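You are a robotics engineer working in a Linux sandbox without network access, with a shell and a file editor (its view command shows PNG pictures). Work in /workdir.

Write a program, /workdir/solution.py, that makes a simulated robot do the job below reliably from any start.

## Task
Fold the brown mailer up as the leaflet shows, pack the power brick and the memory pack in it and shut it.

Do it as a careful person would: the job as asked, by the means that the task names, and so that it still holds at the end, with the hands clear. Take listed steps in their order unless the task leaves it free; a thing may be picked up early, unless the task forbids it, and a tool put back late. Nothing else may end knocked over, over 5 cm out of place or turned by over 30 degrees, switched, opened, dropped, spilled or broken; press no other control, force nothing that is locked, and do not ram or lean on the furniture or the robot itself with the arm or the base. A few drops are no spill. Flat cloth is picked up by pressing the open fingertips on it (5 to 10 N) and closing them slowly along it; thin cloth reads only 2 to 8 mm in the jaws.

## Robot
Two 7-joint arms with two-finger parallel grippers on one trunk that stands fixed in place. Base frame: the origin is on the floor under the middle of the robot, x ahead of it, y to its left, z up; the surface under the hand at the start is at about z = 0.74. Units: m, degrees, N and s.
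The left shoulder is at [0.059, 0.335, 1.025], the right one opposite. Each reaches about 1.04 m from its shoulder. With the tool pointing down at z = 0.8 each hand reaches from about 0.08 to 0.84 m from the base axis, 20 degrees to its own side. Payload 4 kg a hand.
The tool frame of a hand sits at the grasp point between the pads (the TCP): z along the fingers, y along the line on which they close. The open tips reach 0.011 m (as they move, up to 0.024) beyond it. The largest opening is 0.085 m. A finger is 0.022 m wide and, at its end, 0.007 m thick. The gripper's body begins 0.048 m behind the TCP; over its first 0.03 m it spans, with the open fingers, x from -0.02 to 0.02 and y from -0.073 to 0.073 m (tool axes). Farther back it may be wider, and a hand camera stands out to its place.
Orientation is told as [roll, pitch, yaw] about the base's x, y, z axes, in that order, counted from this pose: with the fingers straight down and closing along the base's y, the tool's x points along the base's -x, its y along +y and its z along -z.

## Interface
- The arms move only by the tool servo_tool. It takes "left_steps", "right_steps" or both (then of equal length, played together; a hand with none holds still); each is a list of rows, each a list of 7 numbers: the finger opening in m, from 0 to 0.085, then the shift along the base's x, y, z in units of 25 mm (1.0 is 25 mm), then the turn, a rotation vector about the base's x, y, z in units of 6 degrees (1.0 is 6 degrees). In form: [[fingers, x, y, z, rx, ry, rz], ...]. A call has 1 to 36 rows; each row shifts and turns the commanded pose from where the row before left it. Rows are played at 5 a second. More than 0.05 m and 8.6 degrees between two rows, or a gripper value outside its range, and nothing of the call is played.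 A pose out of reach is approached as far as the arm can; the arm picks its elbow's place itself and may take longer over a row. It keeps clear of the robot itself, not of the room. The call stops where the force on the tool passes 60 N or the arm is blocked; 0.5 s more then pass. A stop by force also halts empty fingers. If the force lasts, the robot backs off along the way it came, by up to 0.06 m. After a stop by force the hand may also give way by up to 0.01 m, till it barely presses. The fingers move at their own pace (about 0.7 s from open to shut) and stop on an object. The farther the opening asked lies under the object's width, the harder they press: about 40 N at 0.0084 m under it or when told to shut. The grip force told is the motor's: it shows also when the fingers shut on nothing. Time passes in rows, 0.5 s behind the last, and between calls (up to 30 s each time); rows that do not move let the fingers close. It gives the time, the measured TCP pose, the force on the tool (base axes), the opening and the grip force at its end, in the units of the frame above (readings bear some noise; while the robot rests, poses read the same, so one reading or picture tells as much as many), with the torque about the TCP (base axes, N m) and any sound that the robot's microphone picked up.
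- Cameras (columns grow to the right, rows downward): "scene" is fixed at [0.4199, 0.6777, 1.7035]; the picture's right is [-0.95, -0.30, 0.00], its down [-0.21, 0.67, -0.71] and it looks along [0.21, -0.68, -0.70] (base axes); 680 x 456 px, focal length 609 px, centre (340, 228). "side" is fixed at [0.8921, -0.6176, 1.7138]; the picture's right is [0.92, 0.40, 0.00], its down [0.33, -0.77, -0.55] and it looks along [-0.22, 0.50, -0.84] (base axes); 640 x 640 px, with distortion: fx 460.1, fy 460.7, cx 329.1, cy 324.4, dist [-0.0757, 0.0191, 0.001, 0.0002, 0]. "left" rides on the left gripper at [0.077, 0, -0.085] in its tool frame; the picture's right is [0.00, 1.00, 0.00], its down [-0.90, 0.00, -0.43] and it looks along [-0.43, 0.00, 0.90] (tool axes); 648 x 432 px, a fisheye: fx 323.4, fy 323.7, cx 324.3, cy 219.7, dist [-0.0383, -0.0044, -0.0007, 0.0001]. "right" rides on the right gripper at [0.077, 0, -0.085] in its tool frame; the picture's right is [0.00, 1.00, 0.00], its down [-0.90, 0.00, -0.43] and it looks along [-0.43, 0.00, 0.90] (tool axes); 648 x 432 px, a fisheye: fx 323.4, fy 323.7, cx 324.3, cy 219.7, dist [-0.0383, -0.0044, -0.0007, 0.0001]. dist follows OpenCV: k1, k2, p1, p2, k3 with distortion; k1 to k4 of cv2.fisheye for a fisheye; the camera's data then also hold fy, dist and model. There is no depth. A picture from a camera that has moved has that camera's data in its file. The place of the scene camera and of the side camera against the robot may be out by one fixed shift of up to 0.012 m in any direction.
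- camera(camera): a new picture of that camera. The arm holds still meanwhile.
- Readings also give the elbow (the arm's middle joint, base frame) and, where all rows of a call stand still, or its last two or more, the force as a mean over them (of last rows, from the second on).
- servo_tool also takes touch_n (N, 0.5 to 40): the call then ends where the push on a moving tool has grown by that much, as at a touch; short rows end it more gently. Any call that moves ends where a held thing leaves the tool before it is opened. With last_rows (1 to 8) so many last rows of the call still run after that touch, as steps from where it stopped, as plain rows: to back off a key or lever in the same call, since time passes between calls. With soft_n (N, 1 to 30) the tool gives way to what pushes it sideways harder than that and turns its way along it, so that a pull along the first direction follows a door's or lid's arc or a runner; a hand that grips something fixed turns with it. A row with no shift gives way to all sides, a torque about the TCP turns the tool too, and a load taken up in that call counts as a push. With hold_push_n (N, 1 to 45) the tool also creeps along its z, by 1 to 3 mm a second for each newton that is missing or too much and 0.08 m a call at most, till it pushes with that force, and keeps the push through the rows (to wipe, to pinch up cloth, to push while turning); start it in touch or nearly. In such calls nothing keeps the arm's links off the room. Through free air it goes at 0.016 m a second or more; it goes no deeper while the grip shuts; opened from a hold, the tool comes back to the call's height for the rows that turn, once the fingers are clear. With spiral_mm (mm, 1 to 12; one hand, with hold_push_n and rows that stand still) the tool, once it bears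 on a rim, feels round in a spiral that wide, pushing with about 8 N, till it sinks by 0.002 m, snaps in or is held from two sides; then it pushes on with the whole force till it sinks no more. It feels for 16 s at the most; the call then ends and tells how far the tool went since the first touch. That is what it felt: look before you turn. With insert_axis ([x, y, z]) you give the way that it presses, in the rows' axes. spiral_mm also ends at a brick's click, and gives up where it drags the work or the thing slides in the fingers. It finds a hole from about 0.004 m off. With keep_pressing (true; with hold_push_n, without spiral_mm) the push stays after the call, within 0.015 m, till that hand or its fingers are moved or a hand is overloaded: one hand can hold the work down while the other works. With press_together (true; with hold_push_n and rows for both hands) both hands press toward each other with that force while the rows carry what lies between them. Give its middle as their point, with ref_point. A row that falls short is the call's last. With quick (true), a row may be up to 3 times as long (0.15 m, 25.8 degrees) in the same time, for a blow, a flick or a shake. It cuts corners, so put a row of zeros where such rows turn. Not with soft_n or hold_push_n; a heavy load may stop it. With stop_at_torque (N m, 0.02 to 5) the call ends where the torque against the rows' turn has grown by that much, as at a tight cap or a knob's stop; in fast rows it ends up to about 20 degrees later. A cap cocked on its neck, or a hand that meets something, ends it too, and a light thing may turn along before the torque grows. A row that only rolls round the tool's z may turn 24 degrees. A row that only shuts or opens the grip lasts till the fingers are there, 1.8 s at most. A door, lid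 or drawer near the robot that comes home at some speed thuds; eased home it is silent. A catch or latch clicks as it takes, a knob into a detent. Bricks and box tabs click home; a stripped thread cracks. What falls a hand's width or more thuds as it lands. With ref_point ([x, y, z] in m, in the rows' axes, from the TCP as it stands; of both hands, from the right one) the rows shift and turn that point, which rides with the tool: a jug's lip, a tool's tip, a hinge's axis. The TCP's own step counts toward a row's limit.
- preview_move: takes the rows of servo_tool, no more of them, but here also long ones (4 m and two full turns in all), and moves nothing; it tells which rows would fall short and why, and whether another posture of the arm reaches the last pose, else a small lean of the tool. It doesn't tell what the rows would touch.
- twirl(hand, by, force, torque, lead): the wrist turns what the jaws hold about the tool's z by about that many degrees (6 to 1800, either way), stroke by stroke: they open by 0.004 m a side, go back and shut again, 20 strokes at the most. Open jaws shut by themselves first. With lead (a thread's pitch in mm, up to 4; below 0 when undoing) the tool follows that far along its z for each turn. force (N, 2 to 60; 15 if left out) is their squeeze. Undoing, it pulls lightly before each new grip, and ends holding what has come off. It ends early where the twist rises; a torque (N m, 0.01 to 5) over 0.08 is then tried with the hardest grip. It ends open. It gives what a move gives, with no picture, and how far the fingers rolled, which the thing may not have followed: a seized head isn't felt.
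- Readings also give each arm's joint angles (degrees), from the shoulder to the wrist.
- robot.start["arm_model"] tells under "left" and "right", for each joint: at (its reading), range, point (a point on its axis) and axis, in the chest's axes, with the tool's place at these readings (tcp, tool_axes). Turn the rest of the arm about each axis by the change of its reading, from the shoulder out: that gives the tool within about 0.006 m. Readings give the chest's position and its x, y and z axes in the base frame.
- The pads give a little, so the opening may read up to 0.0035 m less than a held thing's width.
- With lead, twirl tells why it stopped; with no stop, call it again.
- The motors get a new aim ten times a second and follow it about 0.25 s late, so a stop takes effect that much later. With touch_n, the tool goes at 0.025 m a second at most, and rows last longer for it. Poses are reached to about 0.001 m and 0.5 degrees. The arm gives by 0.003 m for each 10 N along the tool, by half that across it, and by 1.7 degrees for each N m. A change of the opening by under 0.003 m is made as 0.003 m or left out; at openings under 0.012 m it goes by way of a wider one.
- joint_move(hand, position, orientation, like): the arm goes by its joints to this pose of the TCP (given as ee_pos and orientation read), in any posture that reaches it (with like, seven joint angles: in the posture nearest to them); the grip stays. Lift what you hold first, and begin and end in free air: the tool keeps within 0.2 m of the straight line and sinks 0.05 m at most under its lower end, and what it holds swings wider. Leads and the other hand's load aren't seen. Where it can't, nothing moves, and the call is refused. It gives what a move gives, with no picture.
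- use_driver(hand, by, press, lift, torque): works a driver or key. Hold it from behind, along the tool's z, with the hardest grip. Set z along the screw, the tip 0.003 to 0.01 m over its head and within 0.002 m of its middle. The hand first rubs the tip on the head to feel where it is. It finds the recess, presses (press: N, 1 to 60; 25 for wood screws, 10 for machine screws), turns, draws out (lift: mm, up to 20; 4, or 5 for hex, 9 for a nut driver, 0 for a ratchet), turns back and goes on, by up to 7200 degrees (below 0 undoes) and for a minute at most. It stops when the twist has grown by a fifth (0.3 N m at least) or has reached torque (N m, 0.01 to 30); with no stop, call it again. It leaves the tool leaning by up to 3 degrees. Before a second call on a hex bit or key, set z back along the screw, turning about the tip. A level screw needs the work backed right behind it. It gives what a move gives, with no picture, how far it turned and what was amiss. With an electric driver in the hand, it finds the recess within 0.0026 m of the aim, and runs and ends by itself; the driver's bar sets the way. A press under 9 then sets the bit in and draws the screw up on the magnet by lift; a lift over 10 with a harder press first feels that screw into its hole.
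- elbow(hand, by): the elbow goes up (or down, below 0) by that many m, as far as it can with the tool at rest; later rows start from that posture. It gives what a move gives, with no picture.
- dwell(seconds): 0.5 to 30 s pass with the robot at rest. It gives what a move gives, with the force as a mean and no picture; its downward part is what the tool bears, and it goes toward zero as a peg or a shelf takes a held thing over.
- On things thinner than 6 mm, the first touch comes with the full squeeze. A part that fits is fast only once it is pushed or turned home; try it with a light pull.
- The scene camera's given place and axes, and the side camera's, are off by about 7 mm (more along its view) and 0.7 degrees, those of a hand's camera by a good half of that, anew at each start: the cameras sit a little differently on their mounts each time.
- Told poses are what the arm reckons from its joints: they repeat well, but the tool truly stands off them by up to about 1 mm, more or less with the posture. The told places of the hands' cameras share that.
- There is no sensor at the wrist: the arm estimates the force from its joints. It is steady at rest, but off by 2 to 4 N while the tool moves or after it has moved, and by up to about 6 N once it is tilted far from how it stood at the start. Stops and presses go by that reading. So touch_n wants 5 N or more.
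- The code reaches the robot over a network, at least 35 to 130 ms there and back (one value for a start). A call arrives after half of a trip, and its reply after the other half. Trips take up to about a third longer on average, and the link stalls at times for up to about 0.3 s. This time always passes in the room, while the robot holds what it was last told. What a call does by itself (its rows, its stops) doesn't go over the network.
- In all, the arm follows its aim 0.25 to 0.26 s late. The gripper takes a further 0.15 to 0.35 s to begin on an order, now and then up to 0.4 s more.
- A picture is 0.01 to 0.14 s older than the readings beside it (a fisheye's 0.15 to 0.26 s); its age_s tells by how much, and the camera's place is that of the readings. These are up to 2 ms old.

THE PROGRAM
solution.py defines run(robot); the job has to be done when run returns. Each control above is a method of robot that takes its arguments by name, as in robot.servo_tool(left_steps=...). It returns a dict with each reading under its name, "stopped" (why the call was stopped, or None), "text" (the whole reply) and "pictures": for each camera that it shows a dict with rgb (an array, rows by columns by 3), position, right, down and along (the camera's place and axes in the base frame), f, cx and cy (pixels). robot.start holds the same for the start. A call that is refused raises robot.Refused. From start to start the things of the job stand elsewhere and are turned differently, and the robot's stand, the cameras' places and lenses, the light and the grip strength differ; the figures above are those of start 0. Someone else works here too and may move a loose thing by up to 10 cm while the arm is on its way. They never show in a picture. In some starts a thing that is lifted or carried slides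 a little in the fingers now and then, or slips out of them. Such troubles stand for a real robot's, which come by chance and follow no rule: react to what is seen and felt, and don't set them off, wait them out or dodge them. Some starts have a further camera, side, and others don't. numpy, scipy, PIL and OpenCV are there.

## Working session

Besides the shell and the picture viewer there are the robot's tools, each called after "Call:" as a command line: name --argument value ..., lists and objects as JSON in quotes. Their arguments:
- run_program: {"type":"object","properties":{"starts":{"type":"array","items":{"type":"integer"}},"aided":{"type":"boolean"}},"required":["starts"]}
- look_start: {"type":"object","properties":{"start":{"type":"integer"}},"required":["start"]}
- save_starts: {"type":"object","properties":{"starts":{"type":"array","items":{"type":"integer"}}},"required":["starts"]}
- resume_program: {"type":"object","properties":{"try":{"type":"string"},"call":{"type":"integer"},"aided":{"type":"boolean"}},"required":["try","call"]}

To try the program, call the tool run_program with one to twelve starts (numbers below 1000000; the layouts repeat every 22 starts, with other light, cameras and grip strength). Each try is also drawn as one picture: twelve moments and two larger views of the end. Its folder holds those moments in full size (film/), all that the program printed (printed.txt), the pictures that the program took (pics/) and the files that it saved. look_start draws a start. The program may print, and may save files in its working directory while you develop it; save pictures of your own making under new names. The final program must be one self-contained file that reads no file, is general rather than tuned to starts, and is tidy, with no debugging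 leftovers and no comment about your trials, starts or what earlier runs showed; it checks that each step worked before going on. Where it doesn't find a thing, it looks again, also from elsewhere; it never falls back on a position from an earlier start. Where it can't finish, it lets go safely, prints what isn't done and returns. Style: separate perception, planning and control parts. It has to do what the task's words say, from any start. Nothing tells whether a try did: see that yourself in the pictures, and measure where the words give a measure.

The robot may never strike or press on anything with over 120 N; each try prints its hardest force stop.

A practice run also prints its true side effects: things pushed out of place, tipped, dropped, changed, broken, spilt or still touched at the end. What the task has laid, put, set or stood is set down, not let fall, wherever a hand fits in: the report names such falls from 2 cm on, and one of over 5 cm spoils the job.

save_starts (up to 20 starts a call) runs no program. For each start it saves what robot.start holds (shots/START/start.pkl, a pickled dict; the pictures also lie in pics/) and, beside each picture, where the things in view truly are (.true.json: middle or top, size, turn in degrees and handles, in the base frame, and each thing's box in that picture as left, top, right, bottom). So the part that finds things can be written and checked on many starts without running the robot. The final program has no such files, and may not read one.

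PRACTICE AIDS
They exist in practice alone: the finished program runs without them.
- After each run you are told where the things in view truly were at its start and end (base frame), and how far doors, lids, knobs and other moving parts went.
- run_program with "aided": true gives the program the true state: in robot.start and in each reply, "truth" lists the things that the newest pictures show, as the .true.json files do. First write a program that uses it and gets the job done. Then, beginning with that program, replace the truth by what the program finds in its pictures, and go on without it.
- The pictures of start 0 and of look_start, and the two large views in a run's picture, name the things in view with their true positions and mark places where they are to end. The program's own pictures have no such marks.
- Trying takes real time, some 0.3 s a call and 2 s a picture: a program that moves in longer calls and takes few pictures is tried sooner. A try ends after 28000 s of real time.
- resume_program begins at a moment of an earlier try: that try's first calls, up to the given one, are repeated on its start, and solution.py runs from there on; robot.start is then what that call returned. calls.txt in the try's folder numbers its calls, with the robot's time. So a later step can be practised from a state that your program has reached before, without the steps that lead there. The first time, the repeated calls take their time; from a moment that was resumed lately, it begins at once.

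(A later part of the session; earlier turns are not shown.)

```bash
cd /workdir && cat parts/2_planning.py
```

```text
# ======================================================================================
# Planning: steps and postures
# ======================================================================================

class Move(NamedTuple):
    """Lead one hand, or both in step, through poses."""

    paths: dict
    stride: float = 40.0
    settle: int = 0
    turn: float = 7.5
    travel: bool = False
    about: float = None


class Press(NamedTuple):
    """Set the shut fingers on the card and leave them pressing."""

    hand: str
    pose: Pose


class Release(NamedTuple):
    """End a Press and lift the hand."""

    hand: str
    height: float


class Gripped(NamedTuple):
    """Check that the jaws stand about this wide."""

    hand: str
    least: float
    most: float


class Wait(NamedTuple):
    seconds: float


class Look(NamedTuple):
    """Check with this hand's camera that the mailer is still where the plan has it."""

    hand: str


def move(hand, *poses, **pace):
    return Move({hand: list(poses)}, **pace)


def travel(hand, *poses, settle=1, about=None):
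    """A move through free air; the wrist unwinds to within half a turn of the heading `about`."""
    return Move({hand: list(poses)}, settle=settle, travel=True, about=about)


def tilt_and_heading(attitude):
    back = -attitude[:, 2]
    lean, toward = np.degrees(np.arccos(np.clip(back[2], -1, 1))), bearing(back)
    tilt = np.array([-sin(toward) * lean, cos(toward) * lean, 0])
    return np.r_[tilt[:2], bearing((rotation(tilt).T @ attitude)[:, 0])]


def attitude_from(tilt_x, tilt_y, heading):
    return rotation([tilt_x, tilt_y, 0]) @ rotation(UP * (heading + 180)) @ TOOL_DOWN


def rows_of(step, poses, headings):
    """The pose of each moving hand in every row of a Move; `headings` count whole turns too."""
    rows = {hand: [] for hand in step.paths}
    poses, headings = dict(poses), dict(headings)
    for goals in zip(*step.paths.values()):
        legs, count = {}, 1
        for hand, goal in zip(step.paths, goals):
            start, end = tilt_and_heading(poses[hand].attitude), tilt_and_heading(goal.attitude)
            about = 40 * SIDE[hand] if step.about is None else step.about
            start[2] = wrap(start[2], headings[hand])
            end[2] = wrap(end[2], about if step.travel else start[2])
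            legs[hand] = (poses[hand].point, start, goal, end)
            count = max(count, np.linalg.norm(goal.point - poses[hand].point) / step.stride,
                        np.linalg.norm(end - start) / step.turn)
            poses[hand], headings[hand] = goal, end[2]
        for hand, (point, start, goal, end) in legs.items():
            for part in np.linspace(0, 1, int(np.ceil(count - 1e-6)) + 1)[1:]:
                rows[hand].append(Pose(point + (goal.point - point) * part,
                                       attitude_from(*start + (end - start) * part), goal.opening))
    return rows, headings


def route(steps, hand, pose, heading):
    """All poses that one hand passes in a plan."""
    passed = [pose]
    for step in steps:
        if isinstance(step, Move) and hand in step.paths:
            alone = step._replace(paths={hand: step.paths[hand]}, stride=40.0, turn=7.5)
            rows, headings = rows_of(alone, {hand: passed[-1]}, {hand: heading})
            passed += rows[hand]
            heading = headings[hand]
        elif isinstance(step, Release) and step.hand == hand:
            passed.append(passed[-1].raised(step.height))
    return passed


USUAL_POSTURE = [-18, 17, -24, 97, 7, 68, -8]
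STAND_POST = np.array([-60.0, 0.0])
GOOD_MARGIN = 40.0


def posture_margins(arm, hand, postures, poses, table):
    """How much room, in mm or its like, the arm keeps if it runs the poses from each posture."""
    margin = np.full(len(postures), np.inf)
    for pose in poses:
        postures, miss, joints = arm.follow(postures, pose)
        elbow, wrist = joints[:, 3], joints[:, 5]
        links = np.concatenate([np.linspace(joints[:, 1], elbow, 5), np.linspace(elbow, wrist, 5)])
        margin = np.minimum.reduce([
            margin,
            100 - 40 * miss,
            4 * np.minimum(postures - arm.limits[:, 0], arm.limits[:, 1] - postures).min(1),
            45 + 1.5 * np.abs(postures[:, 5]),
            links[:, :, 1].min(0) - table.right - 55,
            700 - elbow[:, 1],
            -SIDE[hand] * elbow[:, 1] - 70,
            elbow[:, 2] - TABLE_TOP - 200,
            np.linalg.norm(links[:, :, :2] - STAND_POST, axis=2).min(0) - 90,
        ])
    return margin


def choose_posture(arm, hand, present, poses, table):
    """The posture to start from (None: the present one will do) and the margin it keeps."""
    postures = np.vstack([[present], arm.swivels(USUAL_POSTURE, poses[0])])
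    margins = posture_margins(arm, hand, postures, poses, table)
    if margins[0] >= min(GOOD_MARGIN, margins.max() - 10):
        return None, margins[0]
    best = np.argmax(np.minimum(margins, 2 * GOOD_MARGIN)
                     - 0.1 * np.abs(postures - present).max(1))
    return postures[best], margins[best]


# ======================================================================================
# Planning: views
# ======================================================================================

def camera_at(x, y, height, heading, lean, toward):
    attitude = BASE.attitude(heading, lean, toward)
    return Pose(BASE.point([x, y, height]) - attitude @ CAMERA_PLACE, attitude)


def middle_of(mailer):
    corners = np.vstack(list(mailer.outlines().values()))
    return (corners.min(0) + corners.max(0))[:2] / 2


def watch_pose(hand, middle, lean=22):
    """Where a hand waits between steps: out of the way, with its camera on the mailer."""
    x, y = np.clip(middle, (470, -10), (590, 80))
    return camera_at(x - 20, y - 230 * SIDE[hand], 400, 0, lean, 180)


def calibration_poses(hand, middle):
    """Views of the flat blank from round about, which show how the camera sits on the hand."""
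    (x, y), side = np.clip(middle, (450, -100), (620, 150)), SIDE[hand]
    return [camera_at(x, y - 70 * side, 380, 90 * side, 15, -90 * side),
            camera_at(x - 130, y - 70 * side, 340, 170 * side, 0, 0),
            camera_at(x - 20, y - 170 * side, 320, -80 * side, 0, 0)]


# ======================================================================================
# Planning: sliding the flat blank between two fingertips
# ======================================================================================

BLANK_MIDDLE = np.array([0.0, 60.0, 0.0])
SIDE_NOOK, LID_NOOK = np.array([158.2, 63.0]), np.array([87.0, 249.0])
NOOK_PAIRS = [((SIDE_NOOK, (side, 1)), (SIDE_NOOK, (-side, -1))) for side in (1, -1)] + [
    ((LID_NOOK, (side, 1)), (SIDE_NOOK, (-side, -1))) for side in (1, -1)]


def overhang_frame(table):
    """The front wall stands out over the table's edge, so that a finger gets under it."""
    return Frame(table.front + 92, 40, -90)


def sideways_frame(table):
    """The lid points to the left, where the left hand gets under it."""
    return Frame(table.front + 180, 0, 0)


def work_frame(table):
    return Frame(min(max(550, table.front + 100), table.back - 220), 40, -90)


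def nook_pose(frame, nook, heading, play, z):
    """Shut fingers upright in an inward corner of the blank's outline."""
    corner, signs = nook
    half = np.array([11, 7] if heading % 180 == 0 else [7, 11])
    return frame.tip((*(corner + half + play) * signs, z), frame.attitude(heading))


def slide_frame(start, goal, spin, shift_part, turn_part):
    first, last = start.point(BLANK_MIDDLE), goal.point(BLANK_MIDDLE)
    turned = Frame(0, 0, start.yaw + spin * turn_part)
    origin = first + (last - first) * shift_part - turned.vector(BLANK_MIDDLE)
    return Frame(origin[0], origin[1], turned.yaw)


def nooks_usable(frame, nooks, table):
    tips = {hand: frame.point((*(corner + 10) * signs, 0)) for hand, (corner, signs) in nooks.items()}
    reach = [np.linalg.norm((tips[hand] - SHOULDER[hand])[:2]) for hand in HANDS]
    return (tips["left"][1] - tips["right"][1] > 170 and 290 < min(reach) and max(reach) < 700
            and min(tip[0] for tip in tips.values()) > table.front + 4
            and tips["right"][1] > table.right + 130)


def plan_slide(start, goal, table, cells=12):
    """The fewest strokes from `start` to `goal`, each as (nooks, frames on the way).

    The search runs on a grid of how much of the shift and of the turn is done.
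    """
    choices = [dict(zip(HANDS, pair[::order])) for pair in NOOK_PAIRS for order in (1, -1)]
    outline = np.vstack([panel.outline for panel in PANELS.values()])
    outline = np.c_[outline, np.zeros(len(outline))]
    spin = wrap(goal.yaw - start.yaw)
    deepest = max(table.back - 20, start.point(outline)[:, 0].max() + 3)
    parts = np.linspace(0, 1, cells + 1)
    frames = [[slide_frame(start, goal, spin, a, b) for b in parts] for a in parts]
    clear = np.array([[frame.point(outline)[:, 0].max() < deepest for frame in row] for row in frames])
    usable = [clear & [[nooks_usable(frame, nooks, table) for frame in row] for row in frames]
              for nooks in choices]
    best = {(0, 0): (0.0, [])}
    nodes = list(np.ndindex(cells + 1, cells + 1))
    for node in nodes:
        for index, nooks in enumerate(choices):
            if node not in best or not usable[index][node]:
                continue
            precise = all(corner is SIDE_NOOK for corner, _ in nooks.values())
            cost = best[node][0] + (1.0 if precise else 1.2)
            for end in nodes:
                if end[0] < node[0] or end[1] < node[1] or cost >= best.get(end, (np.inf,))[0]:
                    continue
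                line = np.linspace(node, end, cells + 1)
                if usable[index][tuple(np.rint(line).astype(int).T)].all():
                    best[end] = (cost, best[node][1] + [(nooks, line / cells)])
    if (cells, cells) not in best:
        raise Trouble("the blank is out of reach")
    return [(nooks, [slide_frame(start, goal, spin, *part) for part in line])
            for nooks, line in best[cells, cells][1]]


def plan_stroke(nooks, frames):
    halfway = frames[len(frames) // 2]
    headings = {}
    for hand, nook in nooks.items():
        easy = bearing(wrist_from_shoulder(hand, nook_pose(halfway, nook, 0, 0, 0)))
        headings[hand] = 90 * round((easy - 30 * SIDE[hand] - halfway.yaw) / 90)

    def both(*places):
        return {hand: [nook_pose(frame, nook, headings[hand], play, z) for frame, play, z in places]
                for hand, nook in nooks.items()}

    first, last, low = frames[0], frames[-1], -1.2
    return [Move(both((first, 8, 130), (first, 8, 8)), settle=1, travel=True),
            Move(both((first, 8, low), (first, 1.2, low)), stride=5),
            Move(both(*[(frame, 1.2, low) for frame in frames[1:]]), stride=12, turn=3, settle=1),
            Move(both((last, 6, low), (last, 6, 40), (last, 6, 130)), stride=25)]


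# ======================================================================================
# Planning: folds
# ======================================================================================

def hold_down(mailer, hand, x, y, attitude, z=None, above=130):
    """Steps that pin the mailer to the table; by default on a panel that lies flat."""
    if z is None:
        z = 3 + 11 * abs(attitude[2, 0]) + 7 * abs(attitude[2, 1])
    pose = mailer.frame.tip((x, y, z), attitude)
    return [travel(hand, pose.raised(above), pose.raised(12)), Press(hand, pose)]


def against(frame, attitude, point, normal, depth=0):
    """Shut fingers touching a face from outside, with their end or with its last `depth` mm."""
    corners = [(x, y, -z) for x in (-11, 11) for y in (-7, 7) for z in (0, depth)]
    standoff = -(np.array(corners) @ attitude.T @ frame.vector(normal)).min()
    return frame.tip(point + normal * standoff, attitude)


def scheduled(table, angle):
    """The row of a table for an angle between those in its first column."""
    columns = np.array(table, float).T
    return [np.interp(angle, columns[0], column) for column in columns[1:]]


def plan_front_wall(mailer):
    """The right finger lifts the overhanging wall and folds it well past upright."""
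    frame, x = mailer.frame, 25

    def lifting(angle):
        lean = np.interp(angle, (30, 90), (35, 45))
        attitude = frame.attitude(90, lean, 270)
        if angle < 90 - lean:
            point = on_panel("front", {"front": angle}, x, -129.4, -1.4)
            point = point + 22 * np.array([0, sin(lean), -cos(lean)])
        else:
            radius = np.interp(angle, (50, 100), (46, 50))
            point = on_panel("front", {"front": angle}, x, -61.4 - radius, -1.4)
        return frame.tip(point, attitude, edge=11)

    below = lifting(-6)
    outside = below.shifted(frame.vector([0, -22, 0]))
    return [*hold_down(mailer, "left", -20, 25, frame.attitude(180)), Look("right"),
            travel("right", outside.raised(150), outside.raised(50), outside),
            move("right", *map(lifting, np.linspace(-6, 139, 22)), stride=10), Wait(5),
            move("right", *map(lifting, np.linspace(139, 62, 9)), stride=15),
            move("right", lifting(62).backed(40).raised(70)), Release("left", 130)]


def wall_grip(mailer, hand, radius=42, opening=0.0, lift=0.0, tilt=0.0, pivot=245):
    """Jaws astride the front wall; `tilt` tips the mailer up about a line `pivot` to its side."""
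    frame, angle = mailer.frame, mailer.angle("front")
    tipping = rotation(frame.vector([0, -tilt, 0]))
    edge = frame.point([-pivot * np.sign(tilt), 0, 0])
    point = frame.point(on_panel("front", mailer.angles, 0, -61.4 - radius))
    attitude = frame.attitude(outward(hand), 90 - angle, 270)
    return Pose(edge + tipping @ (point - edge) + lift * UP, tipping @ attitude, opening)


def take_wall(mailer, hand):
    return [travel(hand, wall_grip(mailer, hand, 200, 45), wall_grip(mailer, hand, 125, 45)),
            move(hand, wall_grip(mailer, hand, opening=45), stride=20),
            move(hand, wall_grip(mailer, hand), settle=4), Gripped(hand, 1, 7)]


def leave_wall(mailer, hand):
    return [move(hand, wall_grip(mailer, hand), stride=10, turn=3),
            move(hand, wall_grip(mailer, hand, opening=45), settle=3),
            move(hand, wall_grip(mailer, hand, 125, 45))]


def plan_carry(mailer, goal):
    """Slide and turn the mailer by its front wall."""
    way = [mailer.at(mailer.frame.toward(goal, part)) for part in np.linspace(0, 1, 7)]
    return [*take_wall(mailer, "right"),
            move("right", *[wall_grip(on_way, "right", lift=1.5) for on_way in way],
                 stride=20, turn=5, settle=1),
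            *leave_wall(way[-1], "right"), move("right", wall_grip(way[-1], "right", 200, 45))]


SCOOP_LEAN = 55
SCOOP_HEIGHT = 1.5 + 22 * sin(SCOOP_LEAN)


def plan_back_wall(mailer):
    """The right hand tips the lid up, the left finger gets under the flap and swings it over."""
    frame = mailer.frame
    attitude = frame.attitude(270, SCOOP_LEAN, 90)

    def scoop(y, z):
        return frame.tip((40, y, z), attitude, edge=11)

    def swinging(angle):
        x, y, depth = scheduled([(5, 40, 289, 26), (50, -40, 275, 36)], angle)
        return against(frame, attitude, *outer_face("flap", {"back": angle}, x, y), depth)

    tipped = wall_grip(mailer, "right", lift=2, tilt=15)
    return [*take_wall(mailer, "right"), move("right", tipped, turn=5),
            travel("left", scoop(345, 170), scoop(345, 60)),
            move("left", scoop(340, SCOOP_HEIGHT), scoop(289, SCOOP_HEIGHT), stride=20),
            *leave_wall(mailer, "right"),
            *hold_down(mailer, "right", -142, -20, frame.attitude(0, 48, 180), above=90),
            move("left", *map(swinging, np.linspace(8, 146, 20)), stride=30), Wait(5),
            move("left", *map(swinging, np.linspace(146, 62, 11)), stride=35),
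            move("left", swinging(62).backed(70)), Release("right", 130)]


EAR_ATTITUDES = {
    "back": [(0, 180, 54, 4), (45, 180, 54, 0), (90, 180, 50, -5), (120, 180, 30, -35),
             (150, 180, 30, -60)],
    "front": [(0, 90, 36, -14), (45, 80, 38, -5), (90, 65, 38, 0), (120, 55, 25, 0),
              (150, 70, 8, 0)],
}


def plan_ears(mailer, hand, walls, overfold=150):
    """One finger sweeps the ears on its side inward, far enough for them to rest square."""
    frame, side, other = mailer.frame, SIDE[hand], OTHER[hand]
    steps = [*hold_down(mailer, other, -55 * side, -5, frame.attitude(outward(other), 18)),
             Look(hand)]
    for wall in walls:
        ear, end = f"{hand} {wall} ear", 1 if wall == "back" else -1

        def sweeping(angle, gap=0):
            y = end * (61.4 + np.interp(angle, (0, 90), (15, 18)))
            point, normal = outer_face(ear, {**mailer.angles, ear: angle}, 145 * side, y)
            heading, lean, toward = scheduled(EAR_ATTITUDES[wall], angle)
            attitude = frame.attitude(outward(hand, heading), lean, outward(hand, toward))
            return against(frame, attitude, point + gap * normal, normal)

        behind = sweeping(0, 20)
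        steps += [travel(hand, behind.shifted(frame.vector([50 * side, 0, 75])),
                         behind.shifted(frame.vector([30 * side, 0, 20])), behind),
                  move(hand, *map(sweeping, np.linspace(0, overfold, 17)), stride=12), Wait(4),
                  move(hand, *map(sweeping, np.linspace(overfold, 70, 9)), stride=15),
                  move(hand, sweeping(70).backed(100))]
    return steps + [Release(other, 130)]


def plan_outer_wall(mailer, hand):
    """The other hand tips this side up, and a finger gets under it and raises it."""
    frame, side, other = mailer.frame, SIDE[hand], OTHER[hand]
    attitude = frame.attitude(outward(other), SCOOP_LEAN, outward(hand))
    pivot = 103 if mailer.angle(f"{other} outer") > 20 else 245

    def scoop(x, z):
        return frame.tip((side * x, 0, z), attitude, edge=11)

    def raising(angle):
        x, depth = scheduled([(7, 224, 26), (50, 215, 36)], angle)
        face = outer_face(f"{hand} inner", {f"{hand} outer": angle}, side * x, 0)
        return against(frame, attitude, *face, depth)

    tipped = wall_grip(mailer, other, lift=2, tilt=side * np.degrees(55 / (245 + pivot)),
                       pivot=pivot)
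    return [*take_wall(mailer, other), move(other, tipped, turn=5),
            travel(hand, scoop(285, 120), scoop(275, 60)),
            move(hand, scoop(270, SCOOP_HEIGHT), scoop(224, SCOOP_HEIGHT), stride=20),
            *leave_wall(mailer, other),
            *hold_down(mailer, other, 10 * side, -5, frame.attitude(outward(other), 8), above=120),
            move(hand, *map(raising, np.linspace(10, 92, 13)), stride=25), Wait(4),
            move(hand, *map(raising, np.linspace(92, 36, 7)), stride=30),
            move(hand, raising(36).backed(60)), Release(other, 130)]


def plan_brace(mailer, hand):
    """Two fingertips land on the ears of one side and draw front and back wall upright."""
    frame = mailer.frame

    def on_ears(front, back, depth):
        rear = on_panel("back", {"back": back}, 0, 126.4, 31.0)[1:]
        fore = on_panel("front", {"front": front}, 0, -121.2, 42.5)[1:]
        y, z = (rear + fore) / 2
        attitude = frame.attitude(outward(hand), bearing(rear - fore), 270)
        opening = min(85, np.linalg.norm(rear - fore) - 14)
        return frame.tip((102 * SIDE[hand], y, z - depth), attitude, opening)

    start = (mailer.angle("front"), mailer.angle("back"))
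    return [travel(hand, on_ears(*start, -50), settle=4), travel(hand, on_ears(*start, -6)),
            move(hand, on_ears(*start, 9), stride=6, settle=2),
            *[move(hand, on_ears(*walls, 9), settle=1)
              for walls in np.linspace(start, (92, 90), 9)[1:]]]


def plan_inner_wall(mailer, hand):
    """Open jaws roll the inner wall over the ears and pinch it home; a press seats its tabs."""
    frame, side, other = mailer.frame, SIDE[hand], OTHER[hand]

    def jaws(x, z, opening, lean=0.0):
        """The inner finger's gripping edge at (x, z)."""
        middle = (side * (x + opening / 2 * cos(lean)), -8, z - opening / 2 * sin(lean))
        return frame.tip(middle, frame.attitude(270, lean, outward(hand)), opening)

    def knuckling(x, z, lean):
        """The back of the inner finger at (x, z)."""
        return jaws(x + 7 * cos(lean), z - 7 * sin(lean), 56, lean)

    def raising(angle):
        radius = np.interp(angle, (30, 90), (124, 120))
        return knuckling(103.3 + radius * cos(angle) + 1.4 * sin(angle),
                         1.4 + radius * sin(angle) - 1.4 * cos(angle),
                         np.interp(angle, (45, 90), (60, 30)))

    def tipping(angle):
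        radius = np.interp(angle, (0, 90), (52, 50))
        return knuckling(103.3 - radius * sin(angle) + 1.4 * cos(angle),
                         69.4 + radius * cos(angle) + 1.4 * sin(angle),
                         np.interp(angle, (0, 75), (30, 6)))

    def lowering(angle, radius):
        x = 96.4 - radius * cos(angle) - 1.4 * sin(angle)
        z = 68.4 - radius * sin(angle) + 1.4 * cos(angle)
        opening = min(56, np.interp(angle, (0, 60), (114, 105.5)) - x)
        return jaws(x, z, opening, np.interp(angle, (0, 50), (6, 0)))

    def pinching(opening):
        return jaws(104.7 - max(opening, 10), 13, max(opening, 10)).opened(opening)

    def seating(z):
        return frame.tip((97 * side, -8, z), frame.attitude(270))

    start = min(40, mailer.angle(f"{hand} outer") - 5)
    first = raising(start)
    steps = [*hold_down(mailer, other, -60 * side, -8, frame.attitude(outward(other))), Look(hand),
             travel(hand, first.shifted(frame.vector([30 * side, 0, 80])),
                    first.shifted(frame.vector([15 * side, 0, 0]))),
             move(hand, *map(raising, np.linspace(start, 90, 6)),
                  *map(tipping, range(15, 76, 15)), stride=12, settle=1)]
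    if min(mailer.angle("front"), mailer.angle("back")) < 86:
        steps += [Release(other, 100), *plan_brace(mailer, other)]
    downward = ((12, 40), (24, 41), (36, 43), (48, 46), (56, 50), (62, 55), (68, 59))
    return steps + [
        move(hand, tipping(90), *[lowering(*place) for place in downward[:-1]], stride=6),
        move(hand, lowering(*downward[-1]), stride=6, settle=1),
        move(hand, *[pinching(opening) for opening in np.repeat((26, 21, 16, 11, 0), 2)], settle=3),
        move(hand, pinching(0).opened(30), settle=4), move(hand, pinching(0).opened(30).backed(85)),
        travel(hand, seating(90), settle=3), travel(hand, seating(76)),
        move(hand, seating(62), seating(56), stride=5, settle=3), move(hand, seating(130)),
        Release(other, 130)]


WING_ATTITUDES = [(0, 90, 35, 10), (45, 60, 35, -10), (90, 10, 35, -40), (130, -20, 38, -65),
                  (165, -20, 42, -80)]


def plan_wing(mailer, hand, overfold):
    frame, side, other = mailer.frame, SIDE[hand], OTHER[hand]
    wing = f"{hand} wing"

    def sweeping(angle, gap=0):
        x = side * (92.2 + np.interp(angle, (90, 165), (42, 46)))
        point, normal = outer_face(wing, {**mailer.angles, wing: angle}, x, 181.5)
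        heading, lean, toward = scheduled(WING_ATTITUDES, angle)
        attitude = frame.attitude(outward(hand, heading), lean, outward(hand, toward))
        return against(frame, attitude, point + gap * normal, normal, 14)

    start = max(0, min(60, mailer.angle(wing) - 20))
    behind = sweeping(start, 15)
    holding = frame.attitude(outward(other), 20)
    return [*hold_down(mailer, other, -55 * side, -63, holding, z=69.4, above=90), Look(hand),
            travel(hand, behind.shifted(frame.vector([80 * side, 0, 50])),
                   behind.shifted(frame.vector([40 * side, 0, 0])), behind),
            move(hand, *map(sweeping, np.linspace(start, overfold, 17)), stride=12), Wait(4),
            move(hand, *map(sweeping, np.linspace(overfold, 72, 9)), stride=15),
            move(hand, sweeping(72).backed(100)), Release(other, 100)]


def hold_side_wall(mailer):
    attitude = mailer.frame.attitude(180, 24)
    return [*hold_down(mailer, "left", -109.6, -15, attitude, z=68.5, above=70), Look("right")]


def plan_flap(mailer):
    """A fingertip on the flap's free edge buckles it forward while the lid stays up."""
    frame, lid = mailer.frame, mailer.angle("lid")

    def on_edge(lean_of_lid, angle, z):
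        angles = {**mailer.angles, "lid": lid + lean_of_lid, "flap": angle}
        point = on_panel("flap", angles, 15, 310.5, np.interp(angle, (12, 45), (1.4, -1.4)))
        attitude = frame.attitude(270, np.interp(angle, (0, 108), (12, 18)))
        return frame.tip(point + z * UP, attitude, edge=np.interp(angle, (0, 108), (0, -1)))

    start = mailer.angle("flap")
    buckling = [(5, 4, -4), (3, 12, -8), (2, 18, -11), (1, 26, -12), (0, 40, -7), (0, 55, -3),
                (0, 70, -2), (0, 85, -2), (0, 97, -2), (0, 108, -2)]
    if start > 12:
        buckling = [(0, angle, -3) for angle in np.linspace(start, 108, 9)]
    over = on_edge(0, start, 22)
    return [*hold_side_wall(mailer),
            travel("right", over.shifted(frame.vector([115, -70, 8])), over, on_edge(0, start, 8)),
            move("right", on_edge(0, start, -3), stride=4, settle=1),
            move("right", *[on_edge(*place) for place in buckling], stride=4), Wait(3),
            move("right", *[on_edge(0, angle, 1) for angle in np.linspace(108, 52, 6)], stride=10),
            move("right", on_edge(0, 52, 1).backed(40)), Release("left", 100)]


def plan_lid(mailer, opening=50, radius=37):
    """The front finger keeps the flap tucked while the rear one brings the lid down."""
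    frame = mailer.frame

    def across(lean):
        return np.array([0, cos(lean), sin(lean)])

    def front_finger_at(point, lean):
        return frame.tip(point + across(lean) * opening / 2, frame.attitude(0, lean, 270), opening)

    def on_flap(lid, flap, gap=0):
        lean = np.interp(lid, (10, 68), (8, 25))
        point, normal = outer_face("flap", {"back": 90, "lid": lid, "flap": flap}, 0, 249 + radius)
        return front_finger_at(point + normal * (gap + max(0, 7 * across(lean) @ normal)), lean)

    def on_lid(y, z, lean):
        return front_finger_at([0, y, z] - opening * across(lean), lean)

    lid, flap = mailer.angle("lid") + mailer.angle("back") - 90, mailer.angle("flap") - 5
    above = on_flap(lid, flap, 25)
    return [*hold_side_wall(mailer),
            travel("right", above.shifted(frame.vector([115, -50, 25])),
                   above.shifted(frame.vector([0, -25, 15])), above, on_flap(lid, flap, 6)),
            move("right", *[on_flap(lid, angle) for angle in np.linspace(flap, 105, 5)],
                 *[on_flap(angle, 111) for angle in np.linspace(min(lid + 6, 55), 63, 9)],
                 on_flap(68, 108), stride=6, settle=1),
            move("right", on_lid(-18, 96, 22), on_lid(-30, 93, 16), on_lid(-34, 82, 12),
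                 on_lid(-36, 66, 8), stride=6), Wait(4),
            move("right", on_lid(-36, 90, 8), on_lid(-36, 190, 8), stride=20), Release("left", 100)]
```

```bash
cd /workdir && cat dev/ops.py
```

```text
from lib import *
from lib import print
import model as M
OTHER={'left':'right','right':'left'}
def split(R,h):
    u=-R[:,2]; lean=np.degrees(np.arccos(np.clip(u[2],-1,1))); az=np.arctan2(u[1],u[0])
    v=lean*np.array([-np.sin(az),np.cos(az),0.0]); Y=Rot.from_rotvec(v,degrees=True).as_matrix().T@R
    lo=-140 if h=='right' else -220
    return np.r_[v[:2],(np.degrees(np.arctan2(Y[1,0],Y[0,0]))-lo)%360+lo]
def join(a): return Rot.from_rotvec([a[0],a[1],0],degrees=True).as_matrix()@rot([0,0,1],a[2]+180)@R0
class Rig2(Rig):
    def _move(s,left,right,v,w,hold,**kw):
        paths={h:p for h,p in (('left',left),('right',right)) if p}
        rows={h:[] for h in paths}; cur={h:(*s.cmd[h],s.g[h]) for h in paths}
        for i in range(max(map(len,paths.values()))):
            seg={}
            for h,P in paths.items():
                p,R,g=P[min(i,len(P)-1)]
                seg[h]=(cur[h][0] if p is None else np.array(p,float),cur[h][1] if R is None else R,cur[h][2] if g is None else g)
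            A={h:(split(cur[h][1],h),split(seg[h][1],h)) for h in paths}
            n=int(max(max(1,np.ceil(np.linalg.norm(seg[h][0]-cur[h][0])/v-1e-6),np.ceil(np.linalg.norm(A[h][1]-A[h][0])/w-1e-6)) for h in paths))
            for h in paths:
                d=(seg[h][0]-cur[h][0])/n; Rp=cur[h][1]
                for k in range(1,n+1):
                    Rk=join(A[h][0]+(A[h][1]-A[h][0])*k/n)
                    rows[h].append([float(seg[h][2]),*map(float,d/0.025),*map(float,Rot.from_matrix(Rk@Rp.T).as_rotvec(degrees=True)/6)]); Rp=Rk
                cur[h]=seg[h]
        for h in paths: rows[h]+=[[float(cur[h][2]),0,0,0,0,0,0]]*hold
        N=len(next(iter(rows.values())))
        for a in range(0,N,36):
            r=s.note(s.r.servo_tool(**{h+'_steps':rows[h][a:a+36] for h in rows},**kw))
            short=any('out of reach' in k for k in r)
            if r.get('sound'): print('   sound',r['sound'])
            if short: print('   joints',r['left_joint angles'],r['right_joint angles'])
            if short and s.strict: raise RuntimeError('short')
            if r['stopped'] or short: break
        for h in paths:
            s.g[h]=cur[h][2]
            if r['stopped'] or short or 'hold_push_n' in kw or 'soft_n' in kw: s.sync(h)
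            else: s.cmd[h]=cur[h][:2]
        return r
    def go(s,h,*pts,v=0.04,w=7.5,**kw): return s.move(**{h:list(pts)},v=v,w=w,**kw)
    def fine(s,h,p,R,g=None):
        for _ in range(2):
            e=s.meas(h)[0]-p; a=np.degrees(np.linalg.norm(Rot.from_matrix(s.meas(h)[1]@R.T).as_rotvec()))
            if np.linalg.norm(e)<0.0007 and a<0.7: break
            s.sync(h); s.move(**{h:[(p,R,g)]},v=0.02,hold=1)
    def back(s,h,d,g=None): p,R=s.cmd[h]; return (p-R[:,2]*d,R,g)
    def up(s,h,d,g=None): p,R=s.cmd[h]; return (p+[0,0,d],R,g)
def tipat(F,P,R,off=(0,0),g=0.0): return (F.W(*P)-R@np.array([off[0]/1000,off[1]/1000,tip(g)]),R,g)
def hold(g,h,F,xy,R,fz=25,via=()):
    p=tipat(F,(*xy,3+low(R)),R)[0]; g.go(h,*via,(p+[0,0,0.012],R,0.0),hold=1); g.sync(h); f0=g.force(h)
    p=p-[0,0,0.008]; g.go(h,(p,R,None),v=0.006,hold=2)
    for i in range(2): f=g.force(h)-f0; p=p+np.r_[f[:2]/2.0,-(fz-f[2])/1.6]/1000; g.go(h,(p,R,None),v=0.005,hold=2)
def unhold(g,h,d=0.03): p,R=g.meas(h); g.go(h,(p+[0,0,0.003],R,None),(p+[0,0,d],R,None),v=0.01)
def between(F,G,t): return Box(*(F.c[:2]+(G.c[:2]-F.c[:2])*t),F.yaw+(G.yaw-F.yaw)*t)
def cage(g,F,G,Z=-1.2):
    def at(F,c,z): return dict(left=tipat(F,(-169.2-c,-70-c,z),F.att(180)),right=tipat(F,(169.2+c,70+c,z),F.att(0)))
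    def mv(*P,**kw): g.move(left=[p['left'] for p in P],right=[p['right'] for p in P],**kw)
    mv(at(F,8,120),at(F,8,6),v=0.04,hold=1); g.sync('left'); g.sync('right')
    mv(at(F,8,Z),at(F,1.2,Z),v=0.005)
    mv(*[at(between(F,G,t),1.2,Z) for t in np.linspace(0,1,7)[1:]],v=0.012,w=3,hold=1)
    mv(at(G,6,Z),at(G,6,80),v=0.02)
def front(g,F):
    R=F.att(90,45,270); X=25; RH=F.att(180)
    hold(g,'left',F,(-20,25),RH,via=[tipat(F,(-20,25,80),RH)])
    g.go('right',*[tipat(F,P,R,(11,0)) for P in ((X,-140,60),(X,-138,20),(X,-136,-24))],hold=1); g.sync('right')
    P=lambda t: tipat(F,M.pt({'front':t},'front',X,-111.4,-1.4),R,(11,0))
    g.go('right',*[P(t) for t in np.linspace(-25,139,22)],v=0.01); g.dwell(5)
    g.go('right',*[P(t) for t in np.linspace(139,62,9)],v=0.015); g.go('right',g.up('right',0.06)); unhold(g,'left',0.1)
def wall_pose(F,h,ang,r=42,tilt=0,lift=0,w=0.0,pivot=245):
    Q=F.R@rot([0,1,0],-tilt)@F.R.T; c=F.W(-pivot*np.sign(tilt),0,0)
    R=F.att(0 if h=='right' else 180,90-ang,270); p=F.W(*M.pt({'front':ang},'front',0,-61.4-r)); return (c+Q@(p-c)+[0,0,lift/1000],Q@R,w)
def take(g,h,F,ang):
    g.go(h,wall_pose(F,h,ang,r=125,w=.045),hold=1); g.sync(h); g.go(h,wall_pose(F,h,ang,w=.045),v=0.02); g.go(h,(None,None,0.0),hold=3)
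def carry(g,h,F,G,ang):
    g.go(h,*[wall_pose(between(F,G,t),h,ang,lift=1.5) for t in np.linspace(0,1,7)],v=0.02,w=5,hold=1)
def letgo(g,h,F,ang):
    g.go(h,wall_pose(F,h,ang),v=0.01,w=3); g.go(h,(None,None,0.045),hold=3); g.go(h,wall_pose(F,h,ang,r=125,w=.045))
SIDE={'right':1,'left':-1}; KEY={1:'R',-1:'L'}
def finger_pts(R,depth=(0,)):
    return np.array([R@np.array([x,y,-d]) for x in(-11,11) for y in(-7,7) for d in depth])
def against(F,R,P,n,depth=(0,)):
    """tip pose such that the finger touches the face through P (outer normal n, box frame)"""
    k=-(finger_pts(F.R.T@R,depth)@n).min()
    return tipat(F,np.array(P)+n*k,R)
def face(ang,name,x,y):
    Q,t=M.fk(ang)[name]; return Q@np.array([x,y,-1.4])+t,-Q[:,2]
def back(g,F,ang):
    R=F.att(270,55,90); z0=1.5+22*np.sin(np.radians(55))
    g.move(right=[wall_pose(F,'right',ang,tilt=15,lift=2)],left=[tipat(F,(40,345,60),R,(11,0))],v=0.04,hold=1); g.sync('left'); g.show('tilt',F)
    g.go('left',tipat(F,(40,340,z0),R,(11,0)),tipat(F,(40,289,z0),R,(11,0)),v=0.02)
    letgo(g,'right',F,ang); g.show('lowered',F)
    RH=F.att(0,48,180)
    hold(g,'right',F,(-142,-20),RH,via=[tipat(F,(-142,-20,100),RH)]); g.show('held',F)
    def P(t):
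        p,n=face({'back':t},'flap',np.interp(t,(5,50),(40,-40)),np.interp(t,(5,50),(289,275))); return against(F,R,p,n,(0,np.interp(t,(5,50),(26,36))))
    g.go('left',*[P(t) for t in np.linspace(8,146,20)],v=0.03); g.dwell(5); g.show('over',F); g.pic('side')
    g.go('left',*[P(t) for t in np.linspace(146,68,10)],v=0.035); g.go('left',g.back('left',0.06))
    unhold(g,'right',0.1); g.show('back free',F)
def ear_path(F,s,end,wall):
    name=('bear' if end>0 else 'fear')+KEY[s]; wn='back' if end>0 else 'front'
    def P(a,gap=0):
        p,n=face({wn:wall,name:a},name,s*145,end*(61.4+np.interp(a,(0,90),(15,18))))
        K=((0,180,54,4),(45,180,54,0),(90,180,50,-5),(120,180,30,-35),(150,180,30,-60)) if end>0 else ((0,90,36,-14),(45,80,38,-5),(90,65,38,0),(120,55,25,0),(150,70,8,0))
        K=np.array(K); head,lean,az=(np.interp(a,K[:,0],K[:,i]) for i in (1,2,3))
        R=F.att(90+s*(head-90),lean,90+s*(az-90))
        return against(F,R,p+n*gap,n)
    return P
def ears(g,F,h,fw,bw,top=150):
    s=SIDE[h]; o=OTHER[h]; RH=F.att(90+90*s,18,90+90*s)
    hold(g,o,F,(-55*s,-5),RH,via=[tipat(F,(-55*s,-5,130),RH)])
    for end,wall in ((1,bw),(-1,fw)):
        P=ear_path(F,s,end,wall); p,R,_=P(0,20)
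        g.go(h,(p+F.R@[s*0.05,0,0.075],R,0.0),(p+F.R@[s*0.03,0,0.02],R,0.0),(p,R,0.0),hold=1); g.sync(h)
        g.go(h,*[P(a) for a in np.linspace(0,top,17)],v=0.012); g.dwell(4); g.show('ear over',F,[h])
        g.go(h,*[P(a) for a in np.linspace(top,70,9)],v=0.015); g.go(h,g.back(h,0.1)); g.show('ear free',F,[h])
    unhold(g,o,0.13)
QREST=np.array([-18,17,-24,97,7,68,-8.]); I0=Box(0,0,0)
def restpose(h): return (np.array([0.46,-0.33*SIDE[h],1.0]),I0.att(0),0.0)
def rest(g,*hands):
    g.move(**{h:[restpose(h)] for h in hands},v=0.045,w=8)
    for h in hands:
        if np.abs(np.array(g.last[h+'_joint angles'])-QREST).max()>20:
            q=g.last[h+'_joint angles']; g.jmove(h,*restpose(h)[:2],like=QREST); print('   posture',h,q,g.last[h+'_joint angles'])
def side_up(g,F,h,pivot,top=92):
    s=SIDE[h]; o=OTHER[h]; ang=80; k=KEY[s]
    R=F.att(90+90*s,55,90-90*s); z0=1.5+22*np.sin(np.radians(55))
    g.go(o,wall_pose(F,o,ang,r=190,w=.045)); take(g,o,F,ang); g.show('taken',F)
    tilt=np.degrees(55/(245+pivot))
    g.move(**{o:[wall_pose(F,o,ang,tilt=s*tilt,lift=2,pivot=pivot)]*2,h:[tipat(F,(s*285,0,120),R,(11,0)),tipat(F,(s*275,0,60),R,(11,0))]},v=0.04,hold=1); g.sync(h); g.show('tilt',F)
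    g.go(h,tipat(F,(s*270,0,z0),R,(11,0)),tipat(F,(s*224,0,z0),R,(11,0)),v=0.02)
    letgo(g,o,F,ang); g.show('lowered',F)
    RH=F.att(90+90*s,8,90+90*s)
    hold(g,o,F,(10*s,-5),RH,via=[tipat(F,(10*s,-5,130),RH)]); g.show('held',F)
    def P(t):
        p,n=face({'outer'+k:t},'inner'+k,s*np.interp(t,(8,50),(224,215)),0); return against(F,R,p,n,(0,np.interp(t,(5,50),(26,36))))
    g.go(h,*[P(t) for t in np.linspace(10,top,13)],v=0.025); g.dwell(4); g.show('up',F); g.pic('side')
    g.go(h,*[P(t) for t in np.linspace(top,40,7)],v=0.03); g.go(h,g.back(h,0.06)); unhold(g,o,0.13); g.show('free',F)
def jaws(F,s,x,z,w,lean=0,y=-8):
    """inner fingertip's inner edge at (x,z) of the side s; opening w (mm)"""
    R=F.att(270,lean,90-90*s)
    u=F.R.T@R[:,1]; u=u*np.sign(u[0])*s
    return tipat(F,np.array([s*x,y,z])+u*w/2,R,g=w/1000)
def roll_path(F,s,W=56):
    out=[]
    def backedge(x,z,L): return jaws(F,s,x+7*np.cos(np.radians(L)),z-7*np.sin(np.radians(L)),W,L)
    for t in np.linspace(40,90,6):
        a=np.radians(t); r=np.interp(t,(30,90),(124,120)); L=np.interp(t,(45,90),(60,30))
        out.append((f'o{t:.0f}',backedge(103.3+r*np.cos(a)+1.4*np.sin(a),1.4+r*np.sin(a)-1.4*np.cos(a),L)))
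    for t in np.linspace(0,90,7)[1:]:
        a=np.radians(t); r=np.interp(t,(0,90),(52,50))
        out.append((f't{t:.0f}',backedge(103.3-r*np.sin(a)+1.4*np.cos(a),69.4+r*np.cos(a)+1.4*np.sin(a),np.interp(t,(0,75),(30,6)))))
    for t,r in ((12,40),(24,41),(36,43),(48,46),(56,50),(62,55),(68,59)):
        a=np.radians(t); x=96.4-r*np.cos(a)-1.4*np.sin(a); z=68.4-r*np.sin(a)+1.4*np.cos(a)
        out.append((f'i{t:.0f}',jaws(F,s,x,z,min(W,np.interp(t,(0,60),(114,105.5))-x),np.interp(t,(0,50),(6,0)))))
    for w in (26,21,16,11,0): out.append((f'w{w}',jaws(F,s,104.7-max(w,10),13,max(w,10))[:2]+(w/1000,)))
    return out
def brace_pose(F,s,fw,bw,down=0,x=103):
    """both fingertips on the sloping edges of the ears of side s"""
    b=M.pt({'back':bw},'back',0,61.4+61.5,38.5+0)[1:]; f=M.pt({'front':fw},'front',0,-61.4-55.5,50)[1:]
    d=b-f; lean=15.0; R=F.att(90-90*s,lean,270); u=np.array([np.cos(np.radians(lean)),np.sin(np.radians(lean))])
    w=max(d@u-14,14); m=(b+f)/2
    return tipat(F,(s*x,m[0],m[1]-down),R,g=w/1000)
def pinch_pose(F,s,fw,bw,down=0,x=102):
    """both fingertips on the top edges of the ears of side s"""
    b=M.pt({'back':bw},'back',0,61.4+65.0,31.0)[1:]; f=M.pt({'front':fw},'front',0,-61.4-59.8,42.5)[1:]
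    d=b-f; lean=np.degrees(np.arctan2(d[1],d[0])); R=F.att(90-90*s,lean,270)
    w=min(85,np.linalg.norm(d)-14); m=(b+f)/2
    return tipat(F,(s*x,m[0],m[1]-down),R,g=w/1000)
def brace(g,F,h,fw,bw):
    s=SIDE[h]
    g.go(h,pinch_pose(F,s,fw,bw,-50),hold=4); g.go(h,pinch_pose(F,s,fw,bw,-6),hold=1); g.sync(h)
    g.go(h,pinch_pose(F,s,fw,bw,9),v=0.006,hold=2); g.show('landed',F)
    for t in np.linspace(0,1,9)[1:]:
        g.go(h,pinch_pose(F,s,fw+(92-fw)*t,bw+(90-bw)*t,9),hold=1); g.show('drag',F,[h])
def roll(g,F,h,fw=None,bw=None):
    s=SIDE[h]; o=OTHER[h]; P=roll_path(F,s); p,R,w=P[0][1]; RH=F.att(90+90*s)
    hold(g,o,F,(-60*s,-8),RH,via=[tipat(F,(-60*s,-8,130),RH)])
    g.go(h,(p+F.R@[s*0.03,0,0.08],R,w),(p+F.R@[s*0.015,0,0],R,w),hold=1); g.sync(h)
    g.go(h,*[w for n,w in P[:11]],v=0.012,hold=1); g.show('half',F)
    if fw: unhold(g,o,0.1); g.show('unheld',F); brace(g,F,o,fw,bw); g.pic('side')
    g.go(h,*[w for n,w in P[11:18]],v=0.006,hold=1); g.show('down',F,[h])
    g.go(h,*[w for n,w in P[18:] for _ in range(2)],hold=3); g.show('shut',F,[h])
    g.go(h,(None,None,0.03),hold=4); g.go(h,g.back(h,0.085)); g.show('open',F,[h]); seat(g,F,h); unhold(g,o,0.13)
def seat(g,F,h):
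    s=SIDE[h]; R=F.att(270)
    g.go(h,tipat(F,(s*97,-8,90),R),hold=3); g.go(h,tipat(F,(s*97,-8,76),R),hold=1); g.sync(h)
    for z in (68,62,56): g.go(h,tipat(F,(s*97,-8,z),R),v=0.005,hold=2); g.show('seat',F,[h])
    g.go(h,tipat(F,(s*97,-8,130),R)); g.show('seated',F,[h])
def item_pose(F,head,w,z=0,lean=18,at=(0,0)):
    """F: frame of the item; tip 8 mm over what it stands on"""
    return tipat(F,(*at,8+z),F.att(head,lean),g=w/1000)
def pack(g,F,h,name,X,push=0):
    t=g.truth[name]; W=t['size'][1]*1000; yaw=t['yaw']+(180 if np.cos(np.radians(t['yaw']))>0 else 0); I=Box(*t['centre'][:2],yaw)
    lift=lambda P,d,w=None:(P[0]+[0,0,d],P[1],w)
    P=item_pose(I,0,W)
    g.go(h,lift(P,0.12,0.08),hold=1); g.sync(h); g.go(h,lift(P,0,0.08),v=0.02); g.go(h,(None,None,W/1000-0.009),hold=4); g.show('grip',F,[h])
    Q=item_pose(F,270,W,2.8,at=(X,6))
    g.go(h,lift(P,0.14),v=0.03); g.go(h,(Q[0]+F.R@[0.3*SIDE[h],-0.04,0.12],Q[1],None),(Q[0]+F.R@[0,-0.04,0.12],Q[1],None),(Q[0]+F.R@[0,-0.004,0.075],Q[1],None),hold=1); g.sync(h)
    g.go(h,lift(Q,0.01),v=0.02); g.go(h,lift(Q,0),v=0.005,hold=1); g.show('set',F,[h])
    g.go(h,(None,None,W/1000+0.007),hold=4); g.go(h,g.back(h,0.13),v=0.025)
    if push:
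        R=F.att(270,12); x0=X-W/2-16
        g.go(h,tipat(F,(x0,4,80),R),hold=3); g.go(h,tipat(F,(x0,4,10),R),v=0.025); g.go(h,tipat(F,(push-W/2-7,4,10),R),v=0.01); g.go(h,tipat(F,(push-W/2-12,4,10),R),tipat(F,(push-W/2-12,-20,130),R))
    t=g.truth[name]; print(name,np.round(F.R.T@(np.array(t['centre'])-F.c)*1000),t['yaw'])
def wing_path(F,s,lid=0):
    name='wing'+KEY[s]
    def P(a,gap=0):
        p,n=face({'back':90,'lid':lid,name:a},name,s*(92.2+np.interp(a,(0,90,165),(42,42,46))),129.5+52)
        K=np.array(((0,90,35,10),(45,60,35,-10),(90,10,35,-40),(130,-20,38,-65),(165,-20,42,-80))); head,lean,az=(np.interp(a,K[:,0],K[:,i]) for i in (1,2,3))
        R=F.att(90+s*(head-90),lean,90+s*(az-90))
        return against(F,R,p+n*gap,n,(0,14))
    return P
def hold_top(g,h,F,xy,R,z=69.4,fz=25):
    p=tipat(F,(*xy,z),R)[0]; g.go(h,(p+[0,0,0.07],R,0.0),(p+[0,0,0.012],R,0.0),hold=1); g.sync(h); f0=g.force(h)
    p=p-[0,0,0.008]; g.go(h,(p,R,None),v=0.006,hold=2)
    for i in range(2): f=g.force(h)-f0; p=p+np.r_[f[:2]/2.0,-(fz-f[2])/1.6]/1000; g.go(h,(p,R,None),v=0.005,hold=2)
def wing(g,F,h,top=160):
    s=SIDE[h]; o=OTHER[h]; RH=F.att(90+90*s,20,90+90*s)
    hold_top(g,o,F,(-55*s,-63),RH); g.show('held',F)
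    P=wing_path(F,s); p,R,_=P(0,15)
    g.go(h,(p+F.R@[s*0.08,0,0.05],R,0.0),(p+F.R@[s*0.04,0,0.0],R,0.0),(p,R,0.0),hold=1); g.sync(h)
    for a in np.linspace(0,top,9)[1:]: g.go(h,P(a-top/16),P(a),v=0.012,hold=1); g.show(f'w{a:.0f}',F,[h])
    g.dwell(4); g.show('over',F,[h]); g.pic('side')
    g.go(h,*[P(a) for a in np.linspace(top,75,9)],v=0.015); g.go(h,g.back(h,0.1)); unhold(g,o,0.1); g.show('free',F)
def flap(g,F,h,top=108,X=15):
    s=SIDE[h]
    def P(lid,a,dz=0):
        p=M.pt({'back':90,'lid':lid,'flap':a},'flap',s*X,310.5,np.interp(a,(0,12,45),(1.4,1.4,-1.4))); return tipat(F,p+[0,0,dz],F.att(270,np.interp(a,(0,top),(12,18))),(np.interp(a,(0,top),(0,-1)),0))
    g.go(h,tipat(F,(s*130,-40,280),F.att(270,12)),P(0,0,22),P(0,0,8),hold=1); g.sync(h)
    g.go(h,P(0,0,-3),v=0.004,hold=1); g.show('on edge',F,[h])
    g.go(h,P(5,4,-4),v=0.005,hold=1); g.show('dragged',F,[h])
    for l,a,dz in ((3,12,-8),(2,18,-11),(1,26,-12),(0,40,-7),(0,55,-3),(0,70,-2),(0,85,-2),(0,97,-2),(0,top,-2)):
        g.go(h,P(l,a,dz),v=0.005,hold=1); g.show(f'f{a:.0f}',F,[h])
    g.dwell(3); g.pic('side')
    g.go(h,*[P(0,a,1) for a in np.linspace(top,55,6)],v=0.01); g.go(h,g.back(h,0.03)); g.show('free',F,[h])
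def flap_pose(F,h,a,back=0,w=0.0,slant=30,cam=1,X=10,r=40):
    s=SIDE[h]; Q,t=M.fk({'back':90,'flap':a})['flap']; c,n=np.cos(np.radians(slant)),np.sin(np.radians(slant))
    z=-(Q@[s*n,c,0]); x=cam*(Q@[s*c,-n,0]); R=F.R@np.c_[x,np.cross(z,x),z]
    return tipat(F,Q@[s*X,249+r,0]+t-z*back,R)[:2]+(w,)
def flap2(g,F,h,top=108,cam=1):
    P=lambda a,b=0,w=0.0:flap_pose(F,h,a,b,w,cam=cam)
    g.go(h,P(12,110,.04),P(12,50,.04),hold=1); g.sync(h); g.go(h,P(8,0,.04),v=0.02); g.go(h,(None,None,0.0),hold=4); g.show('pinched',F,[h])
    for a in np.linspace(8,top,6)[1:]: g.go(h,P(a-13),P(a-7),P(a),hold=1); g.show(f'f{a:.0f}',F,[h])
    g.dwell(3); g.pic('side')
    g.go(h,*[P(a) for a in np.linspace(top,62,7)]); g.go(h,(None,None,0.035),hold=3); g.go(h,P(62,45,.035),P(30,60,.035)); g.show('free',F,[h])
def close_path(F,h,X=0,w=54,r=36):
    s=SIDE[h]; out=[]
    def at(edge,lean):
        R=F.att(90-90*s,lean,270); u=np.array([0,np.cos(np.radians(lean)),np.sin(np.radians(lean))])
        return tipat(F,edge+u*w/2,R,g=w/1000)
    def P(lid,a,lean,gap=0):
        p,n=face({'back':90,'lid':lid,'flap':a},'flap',X,249+r); u=np.array([0,np.cos(np.radians(lean)),np.sin(np.radians(lean))])
        return at(p+n*(gap+max(0,7*u@n)),lean)
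    out=[(0,55,P(0,55,8,25)),(0,55,P(0,55,8,6))]+[(0,a,P(0,a,8)) for a in (60,75,90,105)]
    out+=[(l,a,P(l,a,np.interp(l,(10,68),(8,22)))) for l,a in ((6,110),(15,110),(25,110),(35,110),(45,110),(52,110),(58,110),(63,110),(68,108))]
    def B(Y,z,lean): return at(np.array([X,Y,z])-w*np.array([0,np.cos(np.radians(lean)),np.sin(np.radians(lean))]),lean)
    out+=[(72,104,B(-18,96,20)),(75,102,B(-30,94,16)),(82,96,B(-34,82,12)),(90,90,B(-36,68,8))]
    return out
def side_top(F,h): s=SIDE[h]; return F.att(90-90*s,24,90-90*s)
def close(g,F,h):
    s=SIDE[h]; o=OTHER[h]; R=side_top(F,o); P=close_path(F,h)
    p=tipat(F,(-s*109.6,-15,68.5),R)[0]; g.go(o,(p-R[:,2]*0.1,R,0.0),hold=1)
    hold_top(g,o,F,(-s*109.6,-15),R,z=68.5); g.show('held',F)
    p,R,w=P[0][2]; g.go(h,(p+F.R@[s*0.05,-0.06,0.0],R,w),P[0][2],P[1][2],hold=1); g.sync(h)
    for l,a,p in P[2:]:
        g.go(h,p,v=0.008,hold=1); g.show(f'l{l} f{a}',F,[h])
        if l in (58,68,90): g.pic('side')
    g.dwell(5); g.go(h,g.up(h,0.12),v=0.02); g.show('free',F); unhold(g,o,0.1); g.show('end',F); g.pic('side')
def flap3_path(F,h,top=109,X=5,r=42):
    s=SIDE[h]
    def P(a,lean,w,back=0,ww=None):
        """the rear finger's inner tip edge on the flap's outer face"""
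        p,n=face({'back':90,'flap':a},'flap',s*X,249+r); u=np.array([0,np.cos(np.radians(lean)),np.sin(np.radians(lean))]); R=F.att(90-90*s,lean,270)
        return tipat(F,p-u*w/2-F.R.T@R[:,2]*back,R,g=w/1000)[:2]+(w/1000 if ww is None else ww,)
    mid=lambda a,back,w:P(a,a,2.8,back,w)
    return dict(near=[mid(22,70,.05),mid(12,35,.05)],on=[mid(6,0,.05)],turn=[mid(a,0,0.0) for a in np.linspace(6,62,9)],
      open=[P(62,62,w) for w in (12,12,12,20,20,28,28,36,36)],press=[P(a,l,36) for a,l in ((62,50),(64,40),(68,30),(75,24),(83,20),(92,20),(100,20),(top,20))],
      off=[P(a,20,36) for a in (98,86,74,62)]+[P(55,20,36,30)])
def flap3(g,F,h):
    P=flap3_path(F,h)
    g.go(h,*P['near'],hold=1); g.sync(h); g.go(h,*P['on'],v=0.02); g.go(h,(None,None,0.0),hold=4); g.show('pinched',F,[h])
    g.go(h,*P['turn'],hold=1); g.show('turned',F,[h]); g.go(h,*P['open'],hold=1); g.show('open',F,[h]); print(g.last[h+'_joint angles'])
    for p in P['press']: g.go(h,p,v=0.008,hold=1); g.show('press',F,[h])
    g.dwell(3); g.pic('side'); g.go(h,*P['off'],v=0.012); g.show('free',F,[h])
def finish(g,F,h):
    s=SIDE[h]; o=OTHER[h]; R=side_top(F,o); P=close_path(F,h)
    p=tipat(F,(-s*109.6,-15,68.5),R)[0]; g.go(o,(p-R[:,2]*0.1,R,0.0),hold=1)
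    hold_top(g,o,F,(-s*109.6,-15),R,z=68.5); g.show('held',F)
    flap(g,F,h)
    p,R,w=P[0][2]; g.go(h,(p+F.R@[0,-0.025,0.012],R,w),hold=2); g.go(h,P[0][2]); g.go(h,P[1][2],hold=1); g.sync(h)
    for l,a,p in P[2:]:
        g.go(h,p,v=0.008,hold=1); g.show(f'l{l} f{a}',F,[h])
        if l in (58,68,90): g.pic('side')
    g.dwell(5); g.go(h,g.up(h,0.12),v=0.02); g.show('free',F); unhold(g,o,0.1); g.show('end',F); g.pic('side')
```

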